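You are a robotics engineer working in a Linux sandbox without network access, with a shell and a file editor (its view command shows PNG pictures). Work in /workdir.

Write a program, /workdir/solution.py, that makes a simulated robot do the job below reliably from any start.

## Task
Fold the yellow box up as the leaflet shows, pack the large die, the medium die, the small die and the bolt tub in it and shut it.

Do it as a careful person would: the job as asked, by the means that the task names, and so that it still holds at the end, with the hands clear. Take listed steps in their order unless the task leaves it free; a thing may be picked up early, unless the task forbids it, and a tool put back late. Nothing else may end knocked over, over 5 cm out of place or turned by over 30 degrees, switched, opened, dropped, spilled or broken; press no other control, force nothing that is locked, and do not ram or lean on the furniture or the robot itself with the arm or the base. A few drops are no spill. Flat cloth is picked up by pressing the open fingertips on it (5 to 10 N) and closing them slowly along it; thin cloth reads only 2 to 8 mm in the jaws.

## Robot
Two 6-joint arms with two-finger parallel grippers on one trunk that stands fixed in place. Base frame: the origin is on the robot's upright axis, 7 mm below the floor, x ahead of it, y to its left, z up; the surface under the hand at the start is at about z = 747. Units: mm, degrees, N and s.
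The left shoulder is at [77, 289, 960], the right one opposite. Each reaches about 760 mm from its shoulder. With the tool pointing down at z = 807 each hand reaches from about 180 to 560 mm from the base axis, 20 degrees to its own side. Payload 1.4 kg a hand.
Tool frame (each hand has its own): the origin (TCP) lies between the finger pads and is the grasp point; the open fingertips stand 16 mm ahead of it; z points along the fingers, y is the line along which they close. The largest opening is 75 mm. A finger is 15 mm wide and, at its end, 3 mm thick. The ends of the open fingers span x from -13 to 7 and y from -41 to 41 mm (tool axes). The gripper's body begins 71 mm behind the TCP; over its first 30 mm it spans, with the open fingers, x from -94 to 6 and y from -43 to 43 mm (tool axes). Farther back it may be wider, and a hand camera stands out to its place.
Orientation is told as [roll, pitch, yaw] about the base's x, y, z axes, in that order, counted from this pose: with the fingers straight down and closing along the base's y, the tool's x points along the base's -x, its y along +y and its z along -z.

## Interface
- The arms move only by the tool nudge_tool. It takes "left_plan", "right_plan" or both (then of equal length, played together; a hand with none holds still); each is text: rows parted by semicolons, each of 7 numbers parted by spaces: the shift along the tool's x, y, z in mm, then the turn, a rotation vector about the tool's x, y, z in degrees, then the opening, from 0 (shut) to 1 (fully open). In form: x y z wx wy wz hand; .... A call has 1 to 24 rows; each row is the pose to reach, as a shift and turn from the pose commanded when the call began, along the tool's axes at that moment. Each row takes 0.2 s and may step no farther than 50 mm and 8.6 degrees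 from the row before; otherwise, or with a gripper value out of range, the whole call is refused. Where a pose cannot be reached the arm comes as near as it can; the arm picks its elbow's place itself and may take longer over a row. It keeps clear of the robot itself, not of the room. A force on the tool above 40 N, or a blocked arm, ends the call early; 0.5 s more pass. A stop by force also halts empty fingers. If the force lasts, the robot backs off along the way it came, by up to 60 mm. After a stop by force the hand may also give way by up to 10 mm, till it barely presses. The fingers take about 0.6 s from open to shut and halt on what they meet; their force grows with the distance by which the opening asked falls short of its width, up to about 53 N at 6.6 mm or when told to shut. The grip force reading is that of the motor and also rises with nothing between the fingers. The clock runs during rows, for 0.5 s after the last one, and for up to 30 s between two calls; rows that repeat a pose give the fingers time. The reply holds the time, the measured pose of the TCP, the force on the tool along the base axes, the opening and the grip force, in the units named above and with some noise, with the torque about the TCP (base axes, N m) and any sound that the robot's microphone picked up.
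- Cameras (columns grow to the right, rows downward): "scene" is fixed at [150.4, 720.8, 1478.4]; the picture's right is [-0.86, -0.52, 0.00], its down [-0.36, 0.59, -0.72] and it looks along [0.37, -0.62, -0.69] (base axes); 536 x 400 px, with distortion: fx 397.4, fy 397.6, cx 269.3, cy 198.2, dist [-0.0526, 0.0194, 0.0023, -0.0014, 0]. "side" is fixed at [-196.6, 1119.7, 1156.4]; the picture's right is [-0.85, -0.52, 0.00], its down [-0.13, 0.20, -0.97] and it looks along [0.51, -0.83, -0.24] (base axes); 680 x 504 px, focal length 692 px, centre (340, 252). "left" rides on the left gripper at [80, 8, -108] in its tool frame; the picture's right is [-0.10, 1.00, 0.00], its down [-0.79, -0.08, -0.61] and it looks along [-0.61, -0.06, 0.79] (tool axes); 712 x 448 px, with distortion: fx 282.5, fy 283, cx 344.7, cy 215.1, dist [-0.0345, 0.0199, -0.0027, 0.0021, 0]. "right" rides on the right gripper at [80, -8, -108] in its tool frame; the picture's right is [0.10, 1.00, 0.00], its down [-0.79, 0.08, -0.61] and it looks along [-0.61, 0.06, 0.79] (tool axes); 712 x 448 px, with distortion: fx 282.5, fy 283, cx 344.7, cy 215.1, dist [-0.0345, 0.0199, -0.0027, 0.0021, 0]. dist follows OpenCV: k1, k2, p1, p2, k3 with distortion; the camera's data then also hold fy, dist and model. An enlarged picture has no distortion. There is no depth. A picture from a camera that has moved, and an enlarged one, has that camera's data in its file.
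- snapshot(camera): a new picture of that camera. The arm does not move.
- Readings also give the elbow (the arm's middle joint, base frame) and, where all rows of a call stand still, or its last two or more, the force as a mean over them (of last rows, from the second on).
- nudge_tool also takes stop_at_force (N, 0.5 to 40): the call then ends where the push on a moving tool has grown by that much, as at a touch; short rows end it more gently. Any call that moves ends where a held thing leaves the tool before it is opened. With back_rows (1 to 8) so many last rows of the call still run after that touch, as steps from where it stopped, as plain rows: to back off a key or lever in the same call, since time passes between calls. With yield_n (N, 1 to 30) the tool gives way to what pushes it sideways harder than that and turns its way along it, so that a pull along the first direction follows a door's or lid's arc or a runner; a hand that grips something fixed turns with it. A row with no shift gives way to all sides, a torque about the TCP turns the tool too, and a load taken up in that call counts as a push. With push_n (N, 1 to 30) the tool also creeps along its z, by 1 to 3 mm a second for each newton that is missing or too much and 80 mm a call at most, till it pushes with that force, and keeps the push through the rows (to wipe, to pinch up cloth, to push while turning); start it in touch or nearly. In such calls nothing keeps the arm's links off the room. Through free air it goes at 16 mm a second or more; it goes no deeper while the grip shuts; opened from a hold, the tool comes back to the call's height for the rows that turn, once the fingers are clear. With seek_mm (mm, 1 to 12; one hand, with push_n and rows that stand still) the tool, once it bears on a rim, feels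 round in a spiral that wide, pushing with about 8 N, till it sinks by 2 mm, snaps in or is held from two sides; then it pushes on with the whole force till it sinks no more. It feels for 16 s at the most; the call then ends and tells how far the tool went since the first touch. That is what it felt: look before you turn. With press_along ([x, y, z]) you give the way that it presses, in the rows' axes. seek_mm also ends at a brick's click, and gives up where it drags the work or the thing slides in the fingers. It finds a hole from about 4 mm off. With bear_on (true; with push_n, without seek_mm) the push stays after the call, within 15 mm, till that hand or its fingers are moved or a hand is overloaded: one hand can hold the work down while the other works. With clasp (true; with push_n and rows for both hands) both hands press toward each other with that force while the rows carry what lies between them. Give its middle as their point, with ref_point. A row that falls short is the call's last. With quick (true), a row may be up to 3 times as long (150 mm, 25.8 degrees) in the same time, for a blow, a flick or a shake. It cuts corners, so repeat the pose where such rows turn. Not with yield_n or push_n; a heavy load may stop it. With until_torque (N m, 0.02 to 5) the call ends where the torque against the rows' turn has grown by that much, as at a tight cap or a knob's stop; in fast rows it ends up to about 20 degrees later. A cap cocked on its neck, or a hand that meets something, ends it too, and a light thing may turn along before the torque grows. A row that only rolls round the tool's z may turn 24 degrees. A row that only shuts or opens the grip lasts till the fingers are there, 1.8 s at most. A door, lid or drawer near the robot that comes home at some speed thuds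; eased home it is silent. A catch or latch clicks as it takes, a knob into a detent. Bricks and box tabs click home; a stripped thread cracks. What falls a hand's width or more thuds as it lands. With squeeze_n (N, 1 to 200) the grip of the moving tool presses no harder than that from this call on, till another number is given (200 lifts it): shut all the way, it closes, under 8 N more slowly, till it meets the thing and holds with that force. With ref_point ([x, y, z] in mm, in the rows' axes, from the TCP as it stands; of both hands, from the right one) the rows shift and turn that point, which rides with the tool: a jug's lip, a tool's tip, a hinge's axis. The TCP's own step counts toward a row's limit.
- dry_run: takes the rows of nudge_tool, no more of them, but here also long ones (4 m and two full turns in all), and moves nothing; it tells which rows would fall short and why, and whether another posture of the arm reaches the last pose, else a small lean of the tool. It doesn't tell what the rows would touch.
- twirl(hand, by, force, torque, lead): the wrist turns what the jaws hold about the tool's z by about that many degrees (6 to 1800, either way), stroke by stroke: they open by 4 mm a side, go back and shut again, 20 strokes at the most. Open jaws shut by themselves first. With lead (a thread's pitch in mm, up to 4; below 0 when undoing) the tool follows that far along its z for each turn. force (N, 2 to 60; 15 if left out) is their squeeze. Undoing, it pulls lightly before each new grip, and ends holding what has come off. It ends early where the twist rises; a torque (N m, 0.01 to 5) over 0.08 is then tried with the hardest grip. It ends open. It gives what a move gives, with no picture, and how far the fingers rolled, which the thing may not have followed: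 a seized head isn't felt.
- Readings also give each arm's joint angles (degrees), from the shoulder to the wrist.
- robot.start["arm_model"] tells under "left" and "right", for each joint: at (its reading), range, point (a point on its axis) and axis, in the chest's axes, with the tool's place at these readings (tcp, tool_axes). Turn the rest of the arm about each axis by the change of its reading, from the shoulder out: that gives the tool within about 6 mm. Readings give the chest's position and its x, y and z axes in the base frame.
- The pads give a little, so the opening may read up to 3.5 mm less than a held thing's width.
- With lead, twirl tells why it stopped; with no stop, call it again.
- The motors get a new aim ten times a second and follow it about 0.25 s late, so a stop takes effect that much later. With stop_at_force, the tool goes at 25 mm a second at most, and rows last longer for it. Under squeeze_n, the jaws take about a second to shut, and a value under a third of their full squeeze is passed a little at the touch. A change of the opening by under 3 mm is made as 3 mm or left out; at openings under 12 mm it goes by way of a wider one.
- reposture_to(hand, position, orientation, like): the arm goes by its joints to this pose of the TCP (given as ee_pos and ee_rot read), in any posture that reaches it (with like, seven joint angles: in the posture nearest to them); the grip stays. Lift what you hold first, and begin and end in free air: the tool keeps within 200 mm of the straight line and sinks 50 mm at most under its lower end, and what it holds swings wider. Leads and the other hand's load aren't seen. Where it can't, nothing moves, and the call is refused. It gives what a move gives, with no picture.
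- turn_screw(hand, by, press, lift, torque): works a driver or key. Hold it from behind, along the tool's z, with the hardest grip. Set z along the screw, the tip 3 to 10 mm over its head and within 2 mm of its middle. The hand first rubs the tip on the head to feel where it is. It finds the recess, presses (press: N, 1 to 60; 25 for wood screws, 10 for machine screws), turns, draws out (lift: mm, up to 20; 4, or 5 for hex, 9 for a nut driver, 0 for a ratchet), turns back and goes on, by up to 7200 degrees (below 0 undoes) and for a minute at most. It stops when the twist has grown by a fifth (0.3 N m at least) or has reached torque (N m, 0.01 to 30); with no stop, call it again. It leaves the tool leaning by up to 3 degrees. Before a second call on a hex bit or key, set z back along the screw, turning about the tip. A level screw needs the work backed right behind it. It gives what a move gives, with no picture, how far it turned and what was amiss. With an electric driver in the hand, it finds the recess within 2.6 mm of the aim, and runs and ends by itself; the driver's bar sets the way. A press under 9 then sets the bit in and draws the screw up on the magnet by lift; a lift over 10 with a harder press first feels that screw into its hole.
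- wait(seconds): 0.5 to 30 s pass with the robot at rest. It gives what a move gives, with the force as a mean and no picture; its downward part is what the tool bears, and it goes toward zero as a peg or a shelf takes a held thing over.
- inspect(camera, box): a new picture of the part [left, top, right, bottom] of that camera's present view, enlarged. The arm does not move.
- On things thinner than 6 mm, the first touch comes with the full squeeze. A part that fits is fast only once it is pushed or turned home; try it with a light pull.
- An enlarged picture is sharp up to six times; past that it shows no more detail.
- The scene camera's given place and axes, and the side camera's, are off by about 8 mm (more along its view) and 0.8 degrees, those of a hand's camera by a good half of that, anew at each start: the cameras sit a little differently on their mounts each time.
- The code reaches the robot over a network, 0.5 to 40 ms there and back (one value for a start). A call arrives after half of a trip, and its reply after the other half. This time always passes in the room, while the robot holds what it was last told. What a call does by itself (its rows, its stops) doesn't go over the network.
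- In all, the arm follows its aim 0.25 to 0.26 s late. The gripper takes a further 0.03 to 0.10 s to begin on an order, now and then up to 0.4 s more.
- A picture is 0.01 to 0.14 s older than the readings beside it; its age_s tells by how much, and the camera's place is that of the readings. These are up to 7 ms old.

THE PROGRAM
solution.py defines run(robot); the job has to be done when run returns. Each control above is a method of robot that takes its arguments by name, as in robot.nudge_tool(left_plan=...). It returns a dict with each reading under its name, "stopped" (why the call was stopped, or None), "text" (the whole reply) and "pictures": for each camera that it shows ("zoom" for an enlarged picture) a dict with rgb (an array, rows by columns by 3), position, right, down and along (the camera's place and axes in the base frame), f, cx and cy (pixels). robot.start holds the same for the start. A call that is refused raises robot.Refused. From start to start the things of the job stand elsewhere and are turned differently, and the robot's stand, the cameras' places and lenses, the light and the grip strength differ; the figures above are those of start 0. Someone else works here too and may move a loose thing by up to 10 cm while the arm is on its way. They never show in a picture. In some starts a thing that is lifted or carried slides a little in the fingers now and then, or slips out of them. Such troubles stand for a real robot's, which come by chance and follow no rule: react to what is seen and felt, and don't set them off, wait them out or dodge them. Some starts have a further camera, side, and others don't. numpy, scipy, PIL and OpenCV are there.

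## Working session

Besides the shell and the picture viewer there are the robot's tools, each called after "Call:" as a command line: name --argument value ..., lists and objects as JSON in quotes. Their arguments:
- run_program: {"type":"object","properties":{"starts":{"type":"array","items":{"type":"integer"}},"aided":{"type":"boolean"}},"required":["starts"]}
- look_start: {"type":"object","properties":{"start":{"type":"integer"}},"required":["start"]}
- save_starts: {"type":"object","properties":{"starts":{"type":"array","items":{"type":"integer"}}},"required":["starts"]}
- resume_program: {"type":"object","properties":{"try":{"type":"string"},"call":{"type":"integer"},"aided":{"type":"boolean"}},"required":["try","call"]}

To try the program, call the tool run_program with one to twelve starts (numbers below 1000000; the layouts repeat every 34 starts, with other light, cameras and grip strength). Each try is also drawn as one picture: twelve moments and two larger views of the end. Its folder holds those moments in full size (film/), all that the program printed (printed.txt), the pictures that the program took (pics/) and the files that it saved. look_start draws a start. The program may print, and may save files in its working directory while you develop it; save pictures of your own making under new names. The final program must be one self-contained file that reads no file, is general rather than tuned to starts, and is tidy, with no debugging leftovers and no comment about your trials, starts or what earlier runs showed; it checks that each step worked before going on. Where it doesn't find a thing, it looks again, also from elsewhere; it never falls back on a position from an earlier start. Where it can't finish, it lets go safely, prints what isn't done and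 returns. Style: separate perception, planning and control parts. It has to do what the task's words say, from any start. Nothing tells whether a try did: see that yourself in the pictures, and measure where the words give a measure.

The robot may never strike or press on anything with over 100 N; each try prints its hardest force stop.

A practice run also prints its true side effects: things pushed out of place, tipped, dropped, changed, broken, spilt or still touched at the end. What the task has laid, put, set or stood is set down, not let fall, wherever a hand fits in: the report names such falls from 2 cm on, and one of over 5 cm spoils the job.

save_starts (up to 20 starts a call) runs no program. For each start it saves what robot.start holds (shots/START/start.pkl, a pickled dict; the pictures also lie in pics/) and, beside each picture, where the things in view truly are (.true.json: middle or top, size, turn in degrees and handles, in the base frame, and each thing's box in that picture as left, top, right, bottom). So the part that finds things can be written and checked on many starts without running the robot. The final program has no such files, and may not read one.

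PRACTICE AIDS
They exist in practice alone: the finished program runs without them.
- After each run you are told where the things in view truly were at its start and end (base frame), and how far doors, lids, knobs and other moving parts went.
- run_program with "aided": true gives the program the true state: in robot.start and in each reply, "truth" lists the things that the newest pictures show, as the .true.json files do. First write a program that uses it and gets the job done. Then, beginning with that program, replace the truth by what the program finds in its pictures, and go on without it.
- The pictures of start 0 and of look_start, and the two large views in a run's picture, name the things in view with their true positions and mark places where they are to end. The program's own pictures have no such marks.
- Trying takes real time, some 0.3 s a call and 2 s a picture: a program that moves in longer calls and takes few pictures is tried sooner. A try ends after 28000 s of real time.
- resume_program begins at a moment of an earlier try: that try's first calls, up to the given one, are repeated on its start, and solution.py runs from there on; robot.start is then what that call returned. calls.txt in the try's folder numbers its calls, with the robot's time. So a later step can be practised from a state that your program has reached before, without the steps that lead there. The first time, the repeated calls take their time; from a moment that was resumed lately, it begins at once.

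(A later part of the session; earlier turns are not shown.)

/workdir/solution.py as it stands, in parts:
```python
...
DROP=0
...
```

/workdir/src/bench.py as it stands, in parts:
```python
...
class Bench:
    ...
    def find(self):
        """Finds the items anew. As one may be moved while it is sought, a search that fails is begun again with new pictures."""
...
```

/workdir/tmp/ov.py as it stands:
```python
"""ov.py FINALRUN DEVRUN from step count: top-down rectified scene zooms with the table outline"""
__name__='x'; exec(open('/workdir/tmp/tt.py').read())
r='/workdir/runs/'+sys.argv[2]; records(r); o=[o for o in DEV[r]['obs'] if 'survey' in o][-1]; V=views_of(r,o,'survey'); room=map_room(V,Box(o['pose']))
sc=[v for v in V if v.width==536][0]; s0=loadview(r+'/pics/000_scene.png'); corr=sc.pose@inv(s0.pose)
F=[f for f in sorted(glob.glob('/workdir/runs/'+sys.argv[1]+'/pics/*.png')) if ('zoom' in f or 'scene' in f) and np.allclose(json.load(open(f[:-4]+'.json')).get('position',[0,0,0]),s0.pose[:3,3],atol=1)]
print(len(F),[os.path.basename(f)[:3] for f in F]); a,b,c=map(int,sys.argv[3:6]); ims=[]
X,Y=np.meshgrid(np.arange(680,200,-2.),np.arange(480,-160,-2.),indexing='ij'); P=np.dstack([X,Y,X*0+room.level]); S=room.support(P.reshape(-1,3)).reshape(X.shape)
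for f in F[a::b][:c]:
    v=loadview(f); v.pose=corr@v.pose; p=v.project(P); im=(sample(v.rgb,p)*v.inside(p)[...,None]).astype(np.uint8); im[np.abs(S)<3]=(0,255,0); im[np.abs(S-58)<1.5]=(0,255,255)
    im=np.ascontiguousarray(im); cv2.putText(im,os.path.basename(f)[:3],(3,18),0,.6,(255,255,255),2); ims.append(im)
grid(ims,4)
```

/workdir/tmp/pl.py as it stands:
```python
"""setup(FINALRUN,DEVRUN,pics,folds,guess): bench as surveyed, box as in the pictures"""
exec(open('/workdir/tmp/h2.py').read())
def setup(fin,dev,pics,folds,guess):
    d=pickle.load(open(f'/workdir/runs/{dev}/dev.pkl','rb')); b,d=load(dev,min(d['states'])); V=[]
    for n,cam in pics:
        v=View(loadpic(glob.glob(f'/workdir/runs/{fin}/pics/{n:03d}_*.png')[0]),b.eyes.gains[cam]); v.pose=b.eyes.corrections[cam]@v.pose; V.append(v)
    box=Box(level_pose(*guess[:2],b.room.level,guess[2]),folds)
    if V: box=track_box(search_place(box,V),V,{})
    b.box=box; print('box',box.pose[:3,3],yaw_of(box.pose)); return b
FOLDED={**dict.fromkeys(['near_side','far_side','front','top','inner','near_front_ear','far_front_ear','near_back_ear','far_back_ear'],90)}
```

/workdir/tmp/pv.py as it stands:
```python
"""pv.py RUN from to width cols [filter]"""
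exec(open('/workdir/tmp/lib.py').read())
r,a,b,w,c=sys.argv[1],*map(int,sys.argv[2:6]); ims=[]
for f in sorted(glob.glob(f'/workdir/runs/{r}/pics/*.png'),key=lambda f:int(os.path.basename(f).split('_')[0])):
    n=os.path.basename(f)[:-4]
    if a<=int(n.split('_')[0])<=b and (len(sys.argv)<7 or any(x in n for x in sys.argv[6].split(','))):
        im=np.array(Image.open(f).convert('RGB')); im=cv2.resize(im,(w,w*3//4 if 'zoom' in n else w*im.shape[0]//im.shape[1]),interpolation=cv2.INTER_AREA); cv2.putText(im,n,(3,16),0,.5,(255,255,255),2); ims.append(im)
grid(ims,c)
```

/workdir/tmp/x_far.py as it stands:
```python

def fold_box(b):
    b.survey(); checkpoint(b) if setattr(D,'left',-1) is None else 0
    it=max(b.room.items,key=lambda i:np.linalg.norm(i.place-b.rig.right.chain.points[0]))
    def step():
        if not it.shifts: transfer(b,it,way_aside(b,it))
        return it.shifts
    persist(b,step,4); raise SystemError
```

Call:
run_program --starts '[660,503,27,14,635,642]' --aided true

```text
start 660: the program ran to its end; ended at 123 s after 75 calls; force stops 0; side effects: none; picture: runs/160_start660/film.png
truly, at the start (base frame, mm): yellow box middle [510.0, 215.0, 741.0], turned 10.0 degrees; large die middle [585.0, -47.0, 756.0], turned -90.0 degrees; yellow box inside top [509.0, 217.0, 742.0], turned 10.0 degrees; medium die middle [713.0, -37.0, 754.0], turned 5.0 degrees; small die middle [416.0, -11.0, 753.0], turned 124.0 degrees; bolt tub middle [679.0, -103.0, 755.0], turned -176.0 degrees; yellow box left side middle [400.0, 196.0, 741.0], turned to 0.0 degrees (shut 90.0, open 0.0); yellow box left front ear middle [417.0, 100.0, 741.0], turned to -0.0 degrees (shut 90.0, open 0.0); yellow box left back ear middle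 [384.0, 290.0, 741.0], turned to 0.0 degrees (shut 90.0, open 0.0); yellow box front wall middle [526.0, 121.0, 741.0], turned to -0.0 degrees (shut 90.0, open 0.0); yellow box wall top middle [530.0, 94.0, 741.0], turned to -0.0 degrees (shut 90.0, open 0.0); yellow box back wall middle [493.0, 309.0, 741.0], turned to -0.0 degrees (shut 90.0, open 0.0); yellow box inner wall middle [535.0, 67.0, 741.0], turned to 0.0 degrees (shut 90.0, open 0.0); yellow box left lid wing middle [379.0, 384.0, 741.0], turned to 0.0 degrees (shut 90.0, open 0.0); yellow box lid middle [478.0, 399.0, 741.0], turned to -0.0 degrees (shut 90.0, open 0.0); yellow box right side middle [619.0, 234.0, 741.0], turned to 0.0 degrees (shut 90.0, open 0.0)
truly, at the end (base frame, mm): yellow box middle [510.0, 215.0, 741.0], turned 10.0 degrees; large die middle [585.0, -47.0, 756.0], turned -90.0 degrees; yellow box inside top [509.0, 217.0, 742.0], turned 10.0 degrees; medium die middle [442.0, -177.0, 754.0], turned 66.0 degrees; small die middle [416.0, -11.0, 753.0], turned 124.0 degrees; bolt tub middle [679.0, -103.0, 755.0], turned -176.0 degrees; yellow box left lid wing middle [379.0, 384.0, 741.0], turned to 0.0 degrees (shut 90.0, open 0.0); yellow box inner wall middle [535.0, 67.0, 741.0], turned to 0.0 degrees (shut 90.0, open 0.0); yellow box left back ear middle [384.0, 290.0, 741.0], turned to 0.0 degrees (shut 90.0, open 0.0); yellow box left front ear middle [417.0, 100.0, 741.0], turned to -0.0 degrees (shut 90.0, open 0.0); yellow box wall top middle [530.0, 94.0, 741.0], turned to -0.0 degrees (shut 90.0, open 0.0); yellow box front wall middle [526.0, 121.0, 741.0], turned to -0.0 degrees (shut 90.0, open 0.0); yellow box lid middle [478.0, 399.0, 741.0], turned to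 -0.0 degrees (shut 90.0, open 0.0); yellow box lid flap middle [463.0, 483.0, 741.0], turned to 0.0 degrees (shut 90.0, open 0.0); yellow box left side middle [400.0, 196.0, 741.0], turned to 0.0 degrees (shut 90.0, open 0.0); yellow box back wall middle [493.0, 309.0, 741.0], turned to -0.0 degrees (shut 90.0, open 0.0)
truly, parts that move: yellow box left side turns from 90 (shut) to 0 (open) degrees: 0 at the start, 0 to 0 on the way, 0 at the end; yellow box left front ear turns from 90 (shut) to 0 (open) degrees: -0 at the start, -0 to -0 on the way, -0 at the end; yellow box left back ear turns from 90 (shut) to 0 (open) degrees: 0 at the start, 0 to 0 on the way, 0 at the end; yellow box front wall turns from 90 (shut) to 0 (open) degrees: -0 at the start, -0 to -0 on the way, -0 at the end; yellow box wall top turns from 90 (shut) to 0 (open) degrees: -0 at the start, -0 to -0 on the way, -0 at the end; yellow box back wall turns from 90 (shut) to 0 (open) degrees: -0 at the start, -0 to -0 on the way, -0 at the end; yellow box inner wall turns from 90 (shut) to 0 (open) degrees: 0 at the start, 0 to 0 on the way, 0 at the end; yellow box left lid wing turns from 90 (shut) to 0 (open) degrees: 0 at the start, 0 to 0 on the way, 0 at the end

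start 503: the program ran to its end; ended at 114 s after 77 calls; force stops 0; side effects: none; picture: runs/160_start503/film.png
truly, at the start (base frame, mm): yellow box middle [471.0, 241.0, 739.0], turned 13.0 degrees; large die middle [434.0, -25.0, 754.0], turned 40.0 degrees; yellow box inside top [470.0, 243.0, 741.0], turned 13.0 degrees; medium die middle [684.0, 61.0, 753.0], turned -100.0 degrees; small die middle [568.0, -58.0, 752.0], turned 40.0 degrees; bolt tub middle [651.0, -70.0, 753.0], turned 147.0 degrees; yellow box left side middle [363.0, 217.0, 739.0], turned to 0.0 degrees (shut 90.0, open 0.0); yellow box left front ear middle [384.0, 122.0, 739.0], turned to -0.0 degrees (shut 90.0, open 0.0); yellow box left back ear middle [342.0, 310.0, 739.0], turned to 0.0 degrees (shut 90.0, open 0.0); yellow box front wall middle [491.0, 148.0, 739.0], turned to -0.0 degrees (shut 90.0, open 0.0); yellow box wall top middle [497.0, 121.0, 739.0], turned to -0.0 degrees (shut 90.0, open 0.0); yellow box inner wall middle [503.0, 95.0, 739.0], turned to 0.0 degrees (shut 90.0, open 0.0); yellow box back wall middle [450.0, 335.0, 739.0], turned to -0.0 degrees (shut 90.0, open 0.0); yellow box left lid wing middle [332.0, 404.0, 739.0], turned to 0.0 degrees (shut 90.0, open 0.0); yellow box right side middle [579.0, 266.0, 739.0], turned to 0.0 degrees (shut 90.0, open 0.0); yellow box right front ear middle [600.0, 170.0, 739.0], turned to -0.0 degrees (shut 90.0, open 0.0)
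truly, at the end (base frame, mm): yellow box middle [471.0, 241.0, 739.0], turned 13.0 degrees; large die middle [434.0, -25.0, 754.0], turned 40.0 degrees; yellow box inside top [470.0, 243.0, 741.0], turned 13.0 degrees; medium die middle [435.0, -126.0, 753.0], turned -81.0 degrees; small die middle [568.0, -58.0, 752.0], turned 40.0 degrees; bolt tub middle [651.0, -70.0, 753.0], turned 147.0 degrees; yellow box inner wall middle [503.0, 95.0, 739.0], turned to 0.0 degrees (shut 90.0, open 0.0); yellow box left front ear middle [384.0, 122.0, 739.0], turned to -0.0 degrees (shut 90.0, open 0.0); yellow box wall top middle [497.0, 121.0, 739.0], turned to -0.0 degrees (shut 90.0, open 0.0); yellow box front wall middle [491.0, 148.0, 739.0], turned to -0.0 degrees (shut 90.0, open 0.0); yellow box right front ear middle [600.0, 170.0, 739.0], turned to -0.0 degrees (shut 90.0, open 0.0); yellow box left side middle [363.0, 217.0, 739.0], turned to 0.0 degrees (shut 90.0, open 0.0); yellow box right side middle [579.0, 266.0, 739.0], turned to 0.0 degrees (shut 90.0, open 0.0); yellow box left back ear middle [342.0, 310.0, 739.0], turned to 0.0 degrees (shut 90.0, open 0.0)
truly, parts that move: yellow box left side turns from 90 (shut) to 0 (open) degrees: 0 at the start, 0 to 0 on the way, 0 at the end; yellow box left front ear turns from 90 (shut) to 0 (open) degrees: -0 at the start, -0 to -0 on the way, -0 at the end; yellow box left back ear turns from 90 (shut) to 0 (open) degrees: 0 at the start, 0 to 0 on the way, 0 at the end; yellow box front wall turns from 90 (shut) to 0 (open) degrees: -0 at the start, -0 to -0 on the way, -0 at the end; yellow box wall top turns from 90 (shut) to 0 (open) degrees: -0 at the start, -0 to -0 on the way, -0 at the end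; yellow box inner wall turns from 90 (shut) to 0 (open) degrees: 0 at the start, 0 to 0 on the way, 0 at the end; yellow box back wall turns from 90 (shut) to 0 (open) degrees: -0 at the start, -0 to -0 on the way, -0 at the end; yellow box left lid wing turns from 90 (shut) to 0 (open) degrees: 0 at the start, 0 to 0 on the way, 0 at the end

start 27: the program ran to its end; ended at 121 s after 81 calls; force stops 0; side effects: none; picture: runs/160_start27/film.png
truly, at the start (base frame, mm): yellow box middle [471.0, 241.0, 739.0], turned 13.0 degrees; large die middle [434.0, -25.0, 754.0], turned 40.0 degrees; yellow box inside top [470.0, 243.0, 741.0], turned 13.0 degrees; medium die middle [684.0, 61.0, 753.0], turned -100.0 degrees; small die middle [568.0, -58.0, 752.0], turned 40.0 degrees; bolt tub middle [651.0, -70.0, 753.0], turned 147.0 degrees; yellow box left side middle [363.0, 217.0, 739.0], turned to 0.0 degrees (shut 90.0, open 0.0); yellow box left back ear middle [342.0, 310.0, 739.0], turned to 0.0 degrees (shut 90.0, open 0.0); yellow box back wall middle [450.0, 335.0, 739.0], turned to -0.0 degrees (shut 90.0, open 0.0); yellow box left front ear middle [384.0, 122.0, 739.0], turned to -0.0 degrees (shut 90.0, open 0.0); yellow box front wall middle [491.0, 148.0, 739.0], turned to -0.0 degrees (shut 90.0, open 0.0); yellow box left lid wing middle [332.0, 404.0, 739.0], turned to 0.0 degrees (shut 90.0, open 0.0); yellow box wall top middle [497.0, 121.0, 739.0], turned to -0.0 degrees (shut 90.0, open 0.0); yellow box lid middle [430.0, 423.0, 739.0], turned to 0.0 degrees (shut 90.0, open 0.0); yellow box inner wall middle [503.0, 95.0, 739.0], turned to 0.0 degrees (shut 90.0, open 0.0); yellow box right side middle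 [579.0, 266.0, 739.0], turned to 0.0 degrees (shut 90.0, open 0.0)
truly, at the end (base frame, mm): yellow box middle [471.0, 241.0, 739.0], turned 13.0 degrees; large die middle [434.0, -25.0, 754.0], turned 40.0 degrees; yellow box inside top [470.0, 243.0, 741.0], turned 13.0 degrees; medium die middle [445.0, -125.0, 753.0], turned -81.0 degrees; small die middle [568.0, -58.0, 752.0], turned 40.0 degrees; bolt tub middle [651.0, -70.0, 753.0], turned 147.0 degrees; yellow box inner wall middle [503.0, 95.0, 739.0], turned to 0.0 degrees (shut 90.0, open 0.0); yellow box wall top middle [497.0, 121.0, 739.0], turned to -0.0 degrees (shut 90.0, open 0.0); yellow box left front ear middle [384.0, 122.0, 739.0], turned to -0.0 degrees (shut 90.0, open 0.0); yellow box front wall middle [491.0, 148.0, 739.0], turned to -0.0 degrees (shut 90.0, open 0.0); yellow box right front ear middle [600.0, 170.0, 739.0], turned to -0.0 degrees (shut 90.0, open 0.0); yellow box left side middle [363.0, 217.0, 739.0], turned to 0.0 degrees (shut 90.0, open 0.0); yellow box right side middle [579.0, 266.0, 739.0], turned to 0.0 degrees (shut 90.0, open 0.0)
truly, parts that move: yellow box left side turns from 90 (shut) to 0 (open) degrees: 0 at the start, 0 to 0 on the way, 0 at the end; yellow box left back ear turns from 90 (shut) to 0 (open) degrees: 0 at the start, 0 to 0 on the way, 0 at the end; yellow box back wall turns from 90 (shut) to 0 (open) degrees: -0 at the start, -0 to -0 on the way, -0 at the end; yellow box left front ear turns from 90 (shut) to 0 (open) degrees: -0 at the start, -0 to -0 on the way, -0 at the end; yellow box front wall turns from 90 (shut) to 0 (open) degrees: -0 at the start, -0 to -0 on the way, -0 at the end; yellow box left lid wing turns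 from 90 (shut) to 0 (open) degrees: 0 at the start, 0 to 0 on the way, 0 at the end; yellow box wall top turns from 90 (shut) to 0 (open) degrees: -0 at the start, -0 to -0 on the way, -0 at the end; yellow box lid turns from 90 (shut) to 0 (open) degrees: 0 at the start, 0 to 0 on the way, 0 at the end

start 14: the program ran to its end; ended at 127 s after 79 calls; force stops 0; side effects: none; picture: runs/160_start14/film.png
truly, at the start (base frame, mm): yellow box middle [509.0, 215.0, 741.0], turned 10.0 degrees; large die middle [585.0, -47.0, 756.0], turned -90.0 degrees; yellow box inside top [509.0, 217.0, 742.0], turned 10.0 degrees; medium die middle [713.0, -37.0, 754.0], turned 5.0 degrees; small die middle [416.0, -11.0, 753.0], turned 124.0 degrees; bolt tub middle [679.0, -103.0, 755.0], turned -176.0 degrees; yellow box left side middle [400.0, 196.0, 741.0], turned to 0.0 degrees (shut 90.0, open 0.0); yellow box left front ear middle [417.0, 100.0, 741.0], turned to -0.0 degrees (shut 90.0, open 0.0); yellow box left back ear middle [384.0, 290.0, 741.0], turned to 0.0 degrees (shut 90.0, open 0.0); yellow box inner wall middle [535.0, 67.0, 741.0], turned to 0.0 degrees (shut 90.0, open 0.0); yellow box left lid wing middle [379.0, 385.0, 741.0], turned to 0.0 degrees (shut 90.0, open 0.0); yellow box wall top middle [530.0, 94.0, 741.0], turned to -0.0 degrees (shut 90.0, open 0.0); yellow box front wall middle [526.0, 121.0, 741.0], turned to -0.0 degrees (shut 90.0, open 0.0); yellow box back wall middle [493.0, 310.0, 741.0], turned to -0.0 degrees (shut 90.0, open 0.0); yellow box lid middle [478.0, 399.0, 741.0], turned to -0.0 degrees (shut 90.0, open 0.0); yellow box right side middle [618.0, 234.0, 741.0], turned to 0.0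 degrees (shut 90.0, open 0.0)
truly, at the end (base frame, mm): yellow box middle [509.0, 215.0, 741.0], turned 10.0 degrees; large die middle [606.0, -96.0, 756.0], turned -89.0 degrees; yellow box inside top [509.0, 217.0, 742.0], turned 10.0 degrees; medium die middle [454.0, -182.0, 754.0], turned 55.0 degrees; small die middle [416.0, -11.0, 753.0], turned 124.0 degrees; bolt tub middle [679.0, -103.0, 755.0], turned -176.0 degrees; yellow box left lid wing middle [379.0, 385.0, 741.0], turned to 0.0 degrees (shut 90.0, open 0.0); yellow box lid middle [478.0, 399.0, 741.0], turned to -0.0 degrees (shut 90.0, open 0.0); yellow box left back ear middle [384.0, 290.0, 741.0], turned to 0.0 degrees (shut 90.0, open 0.0); yellow box lid flap middle [463.0, 483.0, 741.0], turned to 0.0 degrees (shut 90.0, open 0.0); yellow box back wall middle [493.0, 310.0, 741.0], turned to -0.0 degrees (shut 90.0, open 0.0); yellow box inner wall middle [535.0, 67.0, 741.0], turned to 0.0 degrees (shut 90.0, open 0.0); yellow box right lid wing middle [576.0, 419.0, 741.0], turned to 0.0 degrees (shut 90.0, open 0.0); yellow box left side middle [400.0, 196.0, 741.0], turned to 0.0 degrees (shut 90.0, open 0.0); yellow box left front ear middle [417.0, 100.0, 741.0], turned to -0.0 degrees (shut 90.0, open 0.0); yellow box wall top middle [530.0, 94.0, 741.0], turned to -0.0 degrees (shut 90.0, open 0.0)
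truly, parts that move: yellow box left side turns from 90 (shut) to 0 (open) degrees: 0 at the start, 0 to 0 on the way, 0 at the end; yellow box left front ear turns from 90 (shut) to 0 (open) degrees: -0 at the start, -0 to -0 on the way, -0 at the end; yellow box left back ear turns from 90 (shut) to 0 (open) degrees: 0 at the start, 0 to 0 on the way, 0 at the end; yellow box inner wall turns from 90 (shut) to 0 (open) degrees: 0 at the start, 0 to 0 on the way, 0 at the end; yellow box left lid wing turns from 90 (shut) to 0 (open) degrees: 0 at the start, 0 to 0 on the way, 0 at the end; yellow box wall top turns from 90 (shut) to 0 (open) degrees: -0 at the start, -0 to -0 on the way, -0 at the end; yellow box front wall turns from 90 (shut) to 0 (open) degrees: -0 at the start, -0 to -0 on the way, -0 at the end; yellow box back wall turns from 90 (shut) to 0 (open) degrees: -0 at the start, -0 to -0 on the way, -0 at the end

start 635: the program ran to its end; ended at 110 s after 73 calls; force stops 0; side effects: none; picture: runs/160_start635/film.png
truly, at the start (base frame, mm): yellow box middle [523.0, 184.0, 741.0], turned 23.0 degrees; large die middle [446.0, -78.0, 756.0], turned -96.0 degrees; yellow box inside top [522.0, 186.0, 743.0], turned 23.0 degrees; medium die middle [485.0, -177.0, 755.0], turned 117.0 degrees; small die middle [677.0, -119.0, 754.0], turned 72.0 degrees; bolt tub middle [595.0, -96.0, 755.0], turned 127.0 degrees; yellow box left side middle [421.0, 140.0, 741.0], turned to 0.0 degrees (shut 90.0, open 0.0); yellow box left back ear middle [384.0, 228.0, 741.0], turned to 0.0 degrees (shut 90.0, open 0.0); yellow box left front ear middle [460.0, 51.0, 741.0], turned to -0.0 degrees (shut 90.0, open 0.0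); yellow box left lid wing middle [356.0, 318.0, 741.0], turned to 0.0 degrees (shut 90.0, open 0.0); yellow box back wall middle [485.0, 272.0, 741.0], turned to -0.0 degrees (shut 90.0, open 0.0); yellow box front wall middle [561.0, 96.0, 741.0], turned to -0.0 degrees (shut 90.0, open 0.0); yellow box lid middle [449.0, 355.0, 741.0], turned to 0.0 degrees (shut 90.0, open 0.0); yellow box wall top middle [572.0, 71.0, 741.0], turned to -0.0 degrees (shut 90.0, open 0.0); yellow box inner wall middle [582.0, 46.0, 741.0], turned to 0.0 degrees (shut 90.0, open 0.0); yellow box lid flap middle [415.0, 434.0, 741.0], turned to 0.0 degrees (shut 90.0, open 0.0)
truly, at the end (base frame, mm): yellow box middle [523.0, 184.0, 741.0], turned 23.0 degrees; large die middle [446.0, -78.0, 756.0], turned -96.0 degrees; yellow box inside top [522.0, 186.0, 743.0], turned 23.0 degrees; medium die middle [485.0, -177.0, 755.0], turned 117.0 degrees; small die middle [386.0, -209.0, 754.0], turned 51.0 degrees; bolt tub middle [595.0, -96.0, 755.0], turned 127.0 degrees; yellow box lid flap middle [415.0, 434.0, 741.0], turned to 0.0 degrees (shut 90.0, open 0.0); yellow box lid middle [449.0, 355.0, 741.0], turned to 0.0 degrees (shut 90.0, open 0.0); yellow box left lid wing middle [356.0, 318.0, 741.0], turned to 0.0 degrees (shut 90.0, open 0.0); yellow box right lid wing middle [540.0, 398.0, 741.0], turned to 0.0 degrees (shut 90.0, open 0.0); yellow box back wall middle [485.0, 272.0, 741.0], turned to -0.0 degrees (shut 90.0, open 0.0); yellow box left back ear middle [384.0, 228.0, 741.0], turned to 0.0 degrees (shut 90.0, open 0.0); yellow box left front ear middle [460.0, 51.0, 741.0], turned to -0.0 degrees (shut 90.0, open 0.0); yellow box right back ear middle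 [587.0, 315.0, 741.0], turned to 0.0 degrees (shut 90.0, open 0.0); yellow box inner wall middle [582.0, 46.0, 741.0], turned to 0.0 degrees (shut 90.0, open 0.0); yellow box left side middle [421.0, 140.0, 741.0], turned to 0.0 degrees (shut 90.0, open 0.0)
truly, parts that move: yellow box left side turns from 90 (shut) to 0 (open) degrees: 0 at the start, 0 to 0 on the way, 0 at the end; yellow box left back ear turns from 90 (shut) to 0 (open) degrees: 0 at the start, 0 to 0 on the way, 0 at the end; yellow box left front ear turns from 90 (shut) to 0 (open) degrees: -0 at the start, -0 to -0 on the way, -0 at the end; yellow box left lid wing turns from 90 (shut) to 0 (open) degrees: 0 at the start, 0 to 0 on the way, 0 at the end; yellow box back wall turns from 90 (shut) to 0 (open) degrees: -0 at the start, -0 to -0 on the way, -0 at the end; yellow box front wall turns from 90 (shut) to 0 (open) degrees: -0 at the start, -0 to -0 on the way, -0 at the end; yellow box lid turns from 90 (shut) to 0 (open) degrees: 0 at the start, 0 to 0 on the way, 0 at the end; yellow box wall top turns from 90 (shut) to 0 (open) degrees: -0 at the start, -0 to -0 on the way, -0 at the end

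start 642: the program ran to its end; ended at 119 s after 77 calls; force stops 0; side effects: none; picture: runs/160_start642/film.png
truly, at the start (base frame, mm): yellow box middle [488.0, 130.0, 736.0], turned -17.0 degrees; large die middle [714.0, -158.0, 751.0], turned -37.0 degrees; yellow box inside top [489.0, 131.0, 738.0], turned -17.0 degrees; medium die middle [484.0, -130.0, 750.0], turned 119.0 degrees; small die middle [469.0, -244.0, 749.0], turned 165.0 degrees; bolt tub middle [647.0, -46.0, 750.0], turned 62.0 degrees; yellow box left side middle [383.0, 163.0, 736.0], turned to -0.0 degrees (shut 90.0, open 0.0); yellow box left front ear middle [354.0, 70.0, 736.0], turned to -0.0 degrees (shut 90.0, open 0.0); yellow box left back ear middle [411.0, 254.0, 736.0], turned to 0.0 degrees (shut 90.0, open 0.0); yellow box front wall middle [459.0, 38.0, 736.0], turned to -0.0 degrees (shut 90.0, open 0.0); yellow box wall top middle [451.0, 12.0, 736.0], turned to -0.0 degrees (shut 90.0, open 0.0); yellow box back wall middle [517.0, 221.0, 736.0], turned to -0.0 degrees (shut 90.0, open 0.0); yellow box inner wall middle [443.0, -13.0, 736.0], turned to 0.0 degrees (shut 90.0, open 0.0); yellow box left lid wing middle [449.0, 340.0, 736.0], turned to 0.0 degrees (shut 90.0, open 0.0); yellow box right side middle [594.0, 97.0, 736.0], turned to 0.0 degrees (shut 90.0, open 0.0); yellow box lid middle [544.0, 308.0, 736.0], turned to 0.0 degrees (shut 90.0, open 0.0)
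truly, at the end (base frame, mm): yellow box middle [488.0, 130.0, 736.0], turned -17.0 degrees; large die middle [420.0, -176.0, 751.0], turned -46.0 degrees; yellow box inside top [489.0, 131.0, 738.0], turned -17.0 degrees; medium die middle [484.0, -130.0, 750.0], turned 119.0 degrees; small die middle [469.0, -244.0, 749.0], turned 165.0 degrees; bolt tub middle [647.0, -46.0, 750.0], turned 62.0 degrees; yellow box inner wall middle [443.0, -13.0, 736.0], turned to 0.0 degrees (shut 90.0, open 0.0); yellow box wall top middle [451.0, 12.0, 736.0], turned to -0.0 degrees (shut 90.0, open 0.0); yellow box front wall middle [459.0, 38.0, 736.0], turned to -0.0 degrees (shut 90.0, open 0.0); yellow box right front ear middle [564.0, 4.0, 736.0], turned to -0.0 degrees (shut 90.0, open 0.0); yellow box left front ear middle [354.0, 70.0, 736.0], turned to -0.0 degrees (shut 90.0, open 0.0); yellow box left lid wing middle [449.0, 340.0, 736.0], turned to 0.0 degrees (shut 90.0, open 0.0); yellow box left back ear middle [411.0, 254.0, 736.0], turned to 0.0 degrees (shut 90.0, open 0.0); yellow box right side middle [594.0, 97.0, 736.0], turned to 0.0 degrees (shut 90.0, open 0.0); yellow box left side middle [383.0, 163.0, 736.0], turned to -0.0 degrees (shut 90.0, open 0.0); yellow box lid middle [544.0, 308.0, 736.0], turned to 0.0 degrees (shut 90.0, open 0.0)
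truly, parts that move: yellow box left side turns from 90 (shut) to 0 (open) degrees: -0 at the start, -0 to -0 on the way, -0 at the end; yellow box left front ear turns from 90 (shut) to 0 (open) degrees: -0 at the start, -0 to -0 on the way, -0 at the end; yellow box left back ear turns from 90 (shut) to 0 (open) degrees: 0 at the start, 0 to 0 on the way, 0 at the end; yellow box front wall turns from 90 (shut) to 0 (open) degrees: -0 at the start, -0 to -0 on the way, -0 at the end; yellow box wall top turns from 90 (shut) to 0 (open) degrees: -0 at the start, -0 to -0 on the way, -0 at the end; yellow box back wall turns from 90 (shut) to 0 (open) degrees: -0 at the start, -0 to -0 on the way, -0 at the end; yellow box inner wall turns from 90 (shut) to 0 (open) degrees: 0 at the start, 0 to 0 on the way, 0 at the end; yellow box left lid wing turns from 90 (shut) to 0 (open) degrees: 0 at the start, 0 to 0 on the way, 0 at the end
```

```bash
cd /workdir; for r in runs/160*; do echo $r; grep -E "find#|move#|spot#|PRINT|\[[0-9]+\]|Error" $r/dev.txt | tail -9 | cut -c1-140; done
```

```text
runs/160_start14
   find#56 2 ['s1', 'l1', 'm1', 'b1']
   find#58 3 ['s1', 'm1', 'b1']
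   find#61 4 ['s1', 'm5', 'b1']
   find#63 5 ['s0', 'm5', 'l1', 'b1']
   move#63 m R (712,-39)>(456,-174) tilt 58 cost 44
   spot#65 medium die shift [10.6  6.2 -1.7] like 0.64 err 8
   spot#79 medium die shift [-3.  -2.5] like 0.89 err 4
runs/160_start27
   find#57 2 ['l3', 's3', 'm2', 'b4']
   find#59 3 ['l3', 's2', 'm1', 'b4']
   find#61 4 ['l3', 's4', 'm1', 'b2']
   move#61 m L (684,53)>(450,-132) tilt 50 cost 16
   spot#68 medium die shift [5.4 0.5 1. ] like 0.89 err 6
   spot#81 medium die shift [10.  2.] like 0.85 err 18
runs/160_start503
   find#55 2 ['s3', 'l3', 'm2', 'b4']
   find#57 3 ['s4', 'l5', 'm2', 'b2']
   find#59 4 ['m2', 'l4', 's4', 'b2']
   move#59 m L (686,52)>(438,-132) tilt 50 cost 16
   spot#63 medium die shift [ 4.1 -0.3  1.5] like 0.91 err 6
   spot#77 medium die shift [11.5  0. ] like 0.88 err 18
runs/160_start635
   find#56 2 ['s1', 'l1', 'm2', 'b1']
   find#58 3 ['l2', 's2', 'm2', 'b2']
   find#60 4 ['l2', 's2', 'm4', 'b2']
   move#60 s R (674,-112)>(390,-204) tilt 40 cost 9
   spot#62 small die shift [ 3.1 -0.7 -2.7] like 0.90 err 2
   spot#73 small die shift [-9.5 -1.5] like 0.95 err 6
runs/160_start642
   find#55 2 ['m2', 'l3', 's4', 'b3']
   find#57 3 ['m2', 's3', 'l2', 'b3']
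   find#60 4 ['m2', 's3', 'l2', 'b2']
   find#62 5 ['m2', 's3', 'l2', 'b2']
   find#64 6 ['m2', 's3', 'l1', 'b1']
   move#64 l R (716,-165)>(426,-180) tilt 50 cost 13
   spot#66 large die shift [ 2.9 -4.9 -3.2] like 0.76 err 6
   spot#77 large die shift [-6.  -1.5] like 0.74 err 3
runs/160_start660
   find#54 2 ['s1', 'l2', 'm1', 'b2']
   find#56 3 ['l2', 's1', 'm1', 'b2']
   find#59 4 ['s1', 'l1', 'm1', 'b2']
   find#61 5 ['s1', 'l1', 'm1', 'b2']
   find#63 6 ['l1', 's1', 'm1', 'b2']
   move#63 m R (716,-38)>(444,-174) tilt 58 cost 38
   spot#66 medium die shift [ 2.   3.6 -0.9] like 0.75 err 5
   spot#75 medium die shift [-1.5  0. ] like 0.91 err 1
```

```bash
cd /workdir
python tmp/un.py | cut -c1-160; python tmp/mk.py DROP=1
```

```text
local take s
unused def __getattr__
unread attr finding
unread attr finding
unread attr finding
unread attr finding
['run']
long [(2683, 348), (2684, 161), (2723, 184), (2738, 148), (2752, 167), (2764, 255), (2772, 219), (2776, 145), (2782, 144), (2791, 222), (2800, 174), (2803, 206)
2838 lines
```

Call:
run_program --starts '[647,648,649,650,652,654,655,670,673,674,676,677]' --aided true

```text
start 647: the program ran to its end; ended at 1807 s after 804 calls; force stops 0; side effects: none; picture: runs/161_start647/film.png
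truly, at the start (base frame, mm): yellow box middle [525.0, 206.0, 739.0], turned 23.0 degrees; large die middle [564.0, -11.0, 754.0], turned 168.0 degrees; yellow box inside top [524.0, 208.0, 741.0], turned 23.0 degrees; medium die middle [386.0, -36.0, 753.0], turned -171.0 degrees; small die middle [451.0, -69.0, 752.0], turned 135.0 degrees; bolt tub middle [378.0, 120.0, 753.0], turned -174.0 degrees; yellow box left back ear middle [386.0, 250.0, 739.0], turned to 0.0 degrees (shut 90.0, open 0.0); yellow box left lid wing middle [358.0, 340.0, 739.0], turned to 0.0 degrees (shut 90.0, open 0.0); yellow box left side middle [424.0, 162.0, 739.0], turned to 0.0 degrees (shut 90.0, open 0.0); yellow box back wall middle [487.0, 294.0, 739.0], turned to -0.0 degrees (shut 90.0, open 0.0); yellow box lid middle [451.0, 377.0, 739.0], turned to 0.0 degrees (shut 90.0, open 0.0); yellow box left front ear middle [463.0, 73.0, 739.0], turned to -0.0 degrees (shut 90.0, open 0.0); yellow box lid flap middle [417.0, 456.0, 739.0], turned to 0.0 degrees (shut 90.0, open 0.0); yellow box front wall middle [563.0, 118.0, 739.0], turned to -0.0 degrees (shut 90.0, open 0.0); yellow box right back ear middle [588.0, 338.0, 739.0], turned to 0.0 degrees (shut 90.0, open 0.0); yellow box right lid wing middle [541.0, 420.0, 739.0], turned to 0.0 degrees (shut 90.0, open 0.0)
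truly, at the end (base frame, mm): yellow box middle [389.0, 60.0, 739.0], turned 11.0 degrees; large die middle [418.0, 92.0, 757.0], turned -153.0 degrees; yellow box inside top [388.0, 62.0, 741.0], turned 11.0 degrees; medium die middle [345.0, 79.0, 756.0], turned -131.0 degrees; small die middle [355.0, 33.0, 755.0], turned -68.0 degrees; bolt tub middle [427.0, 42.0, 756.0], turned 104.0 degrees; yellow box back wall middle [375.0, 131.0, 763.0], turned to 87.9 degrees (shut 90.0, open 0.0); yellow box right back ear middle [435.0, 138.0, 763.0], turned to 90.4 degrees (shut 90.0, open 0.0); yellow box left back ear middle [318.0, 116.0, 763.0], turned to 90.4 degrees (shut 90.0, open 0.0); yellow box lid middle [388.0, 67.0, 784.0], turned to 94.8 degrees (shut 90.0, open 0.0); yellow box right lid wing middle [466.0, 79.0, 766.0], turned to 97.6 degrees (shut 90.0, open 0.0); yellow box left lid wing middle [309.0, 50.0, 766.0], turned to 95.3 degrees (shut 90.0, open 0.0); yellow box right side middle [474.0, 76.0, 763.0], turned to 89.7 degrees (shut 90.0, open 0.0); yellow box left side middle [304.0, 44.0, 763.0], turned to 89.7 degrees (shut 90.0, open 0.0); caddy middle [464.0, 745.0, 751.0], turned -85.0 degrees; yellow box left front ear middle [345.0, -18.0, 763.0], turned to 89.6 degrees (shut 90.0, open 0.0)
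truly, parts that move: yellow box left back ear turns from 90 (shut) to 0 (open) degrees: 0 at the start, -22 to 165 on the way, 90.4 at the end; yellow box left lid wing turns from 90 (shut) to 0 (open) degrees: 0 at the start, 0 to 163.8 on the way, 95.3 at the end; yellow box left side turns from 90 (shut) to 0 (open) degrees: 0 at the start, 0 to 146.1 on the way, 89.7 at the end; yellow box back wall turns from 90 (shut) to 0 (open) degrees: -0 at the start, -1.3 to 90.7 on the way, 87.9 at the end; yellow box lid turns from 90 (shut) to 0 (open) degrees: 0 at the start, -0.8 to 94.8 on the way, 94.8 at the end; yellow box left front ear turns from 90 (shut) to 0 (open) degrees: -0 at the start, -21.9 to 159.6 on the way, 89.6 at the end; yellow box lid flap turns from 90 (shut) to 0 (open) degrees: 0 at the start, 0 to 111.5 on the way, 85 at the end; yellow box front wall turns from 90 (shut) to 0 (open) degrees: -0 at the start, -6.6 to 90.8 on the way, 89.4 at the end
The box is folded, packed and shut.

start 648: the program ran to its end; ended at 1868 s after 847 calls; force stops 0; side effects: none; picture: runs/161_start648/film.png
truly, at the start (base frame, mm): yellow box middle [434.0, 75.0, 737.0], turned -38.0 degrees; large die middle [303.0, -249.0, 752.0], turned 79.0 degrees; yellow box inside top [435.0, 76.0, 738.0], turned -38.0 degrees; medium die middle [459.0, -245.0, 750.0], turned -93.0 degrees; small die middle [369.0, -311.0, 749.0], turned -131.0 degrees; bolt tub middle [288.0, -319.0, 751.0], turned -86.0 degrees; yellow box left front ear middle [287.0, 66.0, 737.0], turned to -0.0 degrees (shut 90.0, open 0.0); yellow box inner wall middle [342.0, -43.0, 737.0], turned to 0.0 degrees (shut 90.0, open 0.0); yellow box wall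 top middle [358.0, -22.0, 737.0], turned to -0.0 degrees (shut 90.0, open 0.0); yellow box front wall middle [375.0, 0.0, 737.0], turned to -0.0 degrees (shut 90.0, open 0.0); yellow box left side middle [347.0, 143.0, 737.0], turned to 0.0 degrees (shut 90.0, open 0.0); yellow box right front ear middle [461.0, -70.0, 737.0], turned to -0.0 degrees (shut 90.0, open 0.0); yellow box left back ear middle [406.0, 218.0, 737.0], turned to 0.0 degrees (shut 90.0, open 0.0); yellow box right side middle [521.0, 7.0, 737.0], turned to 0.0 degrees (shut 90.0, open 0.0); yellow box back wall middle [493.0, 150.0, 737.0], turned to -0.0 degrees (shut 90.0, open 0.0); yellow box right back ear middle [580.0, 82.0, 737.0], turned to 0.0 degrees (shut 90.0, open 0.0)
truly, at the end (base frame, mm): yellow box middle [410.0, -42.0, 737.0], turned 19.0 degrees; large die middle [435.0, -8.0, 755.0], turned -53.0 degrees; yellow box inside top [410.0, -40.0, 738.0], turned 19.0 degrees; medium die middle [368.0, -26.0, 753.0], turned -84.0 degrees; small die middle [451.0, -54.0, 752.0], turned -6.0 degrees; bolt tub middle [378.0, -72.0, 754.0], turned 14.0 degrees; caddy middle [529.0, 553.0, 748.0], turned -97.0 degrees; yellow box left front ear middle [379.0, -125.0, 761.0], turned to 89.6 degrees (shut 90.0, open 0.0); yellow box wall top middle [433.0, -106.0, 785.0], turned to 91.6 degrees (shut 90.0, open 0.0); yellow box left side middle [329.0, -70.0, 761.0], turned to 90.4 degrees (shut 90.0, open 0.0); yellow box left lid wing middle [333.0, -64.0, 766.0], turned to 96.4 degrees (shut 90.0, open 0.0); yellow box front wall middle [434.0, -110.0, 761.0], turned to 89.4 degrees (shut 90.0, open 0.0); yellow box inner wall middle [431.0, -103.0, 761.0], turned to 87.6 degrees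 (shut 90.0, open 0.0); yellow box lid flap middle [430.0, -99.0, 763.0], turned to 86.3 degrees (shut 90.0, open 0.0); yellow box lid middle [408.0, -35.0, 784.0], turned to 93.4 degrees (shut 90.0, open 0.0); yellow box right front ear middle [487.0, -88.0, 761.0], turned to 89.6 degrees (shut 90.0, open 0.0)
truly, parts that move: yellow box left front ear turns from 90 (shut) to 0 (open) degrees: -0 at the start, -26.6 to 158.7 on the way, 89.6 at the end; yellow box inner wall turns from 90 (shut) to 0 (open) degrees: 0 at the start, 0 to 108.7 on the way, 87.6 at the end; yellow box wall top turns from 90 (shut) to 0 (open) degrees: -0 at the start, -0.4 to 97.5 on the way, 91.6 at the end; yellow box front wall turns from 90 (shut) to 0 (open) degrees: -0 at the start, -7.3 to 90.5 on the way, 89.4 at the end; yellow box left side turns from 90 (shut) to 0 (open) degrees: 0 at the start, 0 to 146.7 on the way, 90.4 at the end; yellow box right front ear turns from 90 (shut) to 0 (open) degrees: -0 at the start, -28.1 to 159.2 on the way, 89.6 at the end; yellow box left back ear turns from 90 (shut) to 0 (open) degrees: 0 at the start, -26.6 to 164.4 on the way, 89.6 at the end; yellow box right side turns from 90 (shut) to 0 (open) degrees: 0 at the start, 0 to 147.8 on the way, 89.7 at the end
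Trying again: something is in the right hand's way
The box is folded, packed and shut.

start 649: the program ran to its end; ended at 1467 s after 720 calls; force stops 0; side effects: none; picture: runs/161_start649/film.png
truly, at the start (base frame, mm): yellow box middle [302.0, 69.0, 733.0], turned 28.0 degrees; large die middle [486.0, -206.0, 748.0], turned 104.0 degrees; yellow box inside top [301.0, 70.0, 735.0], turned 28.0 degrees; medium die middle [428.0, -128.0, 747.0], turned 1.0 degrees; small die middle [556.0, 46.0, 746.0], turned 58.0 degrees; bolt tub middle [567.0, -61.0, 747.0], turned -37.0 degrees; yellow box right side middle [400.0, 121.0, 733.0], turned to 0.0 degrees (shut 90.0, open 0.0); yellow box back wall middle [257.0, 153.0, 733.0], turned to -0.0 degrees (shut 90.0, open 0.0); yellow box front wall middle [347.0, -16.0, 733.0], turned to -0.0 degrees (shut 90.0, open 0.0); yellow box right back ear middle [354.0, 205.0, 733.0], turned to 0.0 degrees (shut 90.0, open 0.0); yellow box right front ear middle [445.0, 35.0, 733.0], turned to -0.0 degrees (shut 90.0, open 0.0); yellow box wall top middle [360.0, -40.0, 733.0], turned to -0.0 degrees (shut 90.0, open 0.0); yellow box left side middle [204.0, 17.0, 733.0], turned to -0.0 degrees (shut 90.0, open 0.0); yellow box left back ear middle [160.0, 101.0, 733.0], turned to 0.0 degrees (shut 90.0, open 0.0); yellow box inner wall middle [373.0, -64.0, 733.0], turned to 0.0 degrees (shut 90.0, open 0.0); yellow box left front ear middle [250.0, -69.0, 733.0], turned to -0.0 degrees (shut 90.0, open 0.0)
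truly, at the end (base frame, mm): yellow box middle [401.0, -54.0, 733.0], turned 10.0 degrees; large die middle [355.0, -32.0, 751.0], turned 52.0 degrees; yellow box inside top [400.0, -52.0, 735.0], turned 10.0 degrees; medium die middle [427.0, -22.0, 750.0], turned 94.0 degrees; small die middle [438.0, -71.0, 749.0], turned 129.0 degrees; bolt tub middle [367.0, -88.0, 750.0], turned 53.0 degrees; caddy middle [-22.0, 472.0, 745.0], turned -43.0 degrees; yellow box left front ear middle [356.0, -131.0, 758.0], turned to 89.6 degrees (shut 90.0, open 0.0); die box leaflet middle [552.0, 284.0, 865.0], turned -48.0 degrees; yellow box wall top middle [413.0, -121.0, 781.0], turned to 90.3 degrees (shut 90.0, open 0.0); yellow box front wall middle [413.0, -125.0, 758.0], turned to 89.4 degrees (shut 90.0, open 0.0); yellow box inner wall middle [412.0, -118.0, 758.0], turned to 88.9 degrees (shut 90.0, open 0.0); yellow box lid flap middle [411.0, -113.0, 755.0], turned to 84.5 degrees (shut 90.0, open 0.0); yellow box left side middle [315.0, -69.0, 758.0], turned to 89.7 degrees (shut 90.0, open 0.0); caddy leaflet middle [114.0, 747.0, 865.0], turned -43.0 degrees; yellow box left lid wing middle [320.0, -63.0, 760.0], turned to 93.2 degrees (shut 90.0, open 0.0)
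truly, parts that move: yellow box right side turns from 90 (shut) to 0 (open) degrees: 0 at the start, 0 to 147.6 on the way, 89.7 at the end; yellow box back wall turns from 90 (shut) to 0 (open) degrees: -0 at the start, -2.1 to 90.6 on the way, 87.8 at the end; yellow box front wall turns from 90 (shut) to 0 (open) degrees: -0 at the start, -4.1 to 90.5 on the way, 89.4 at the end; yellow box right back ear turns from 90 (shut) to 0 (open) degrees: 0 at the start, -29 to 164.7 on the way, 89.4 at the end; yellow box right front ear turns from 90 (shut) to 0 (open) degrees: -0 at the start, -29 to 139 on the way, 89.6 at the end; yellow box wall top turns from 90 (shut) to 0 (open) degrees: -0 at the start, -0.3 to 97.2 on the way, 90.3 at the end; yellow box left side turns from 90 (shut) to 0 (open) degrees: -0 at the start, -0 to 148.9 on the way, 89.7 at the end; yellow box left back ear turns from 90 (shut) to 0 (open) degrees: 0 at the start, -28.3 to 163.9 on the way, 89.7 at the end
The box is folded, packed and shut.

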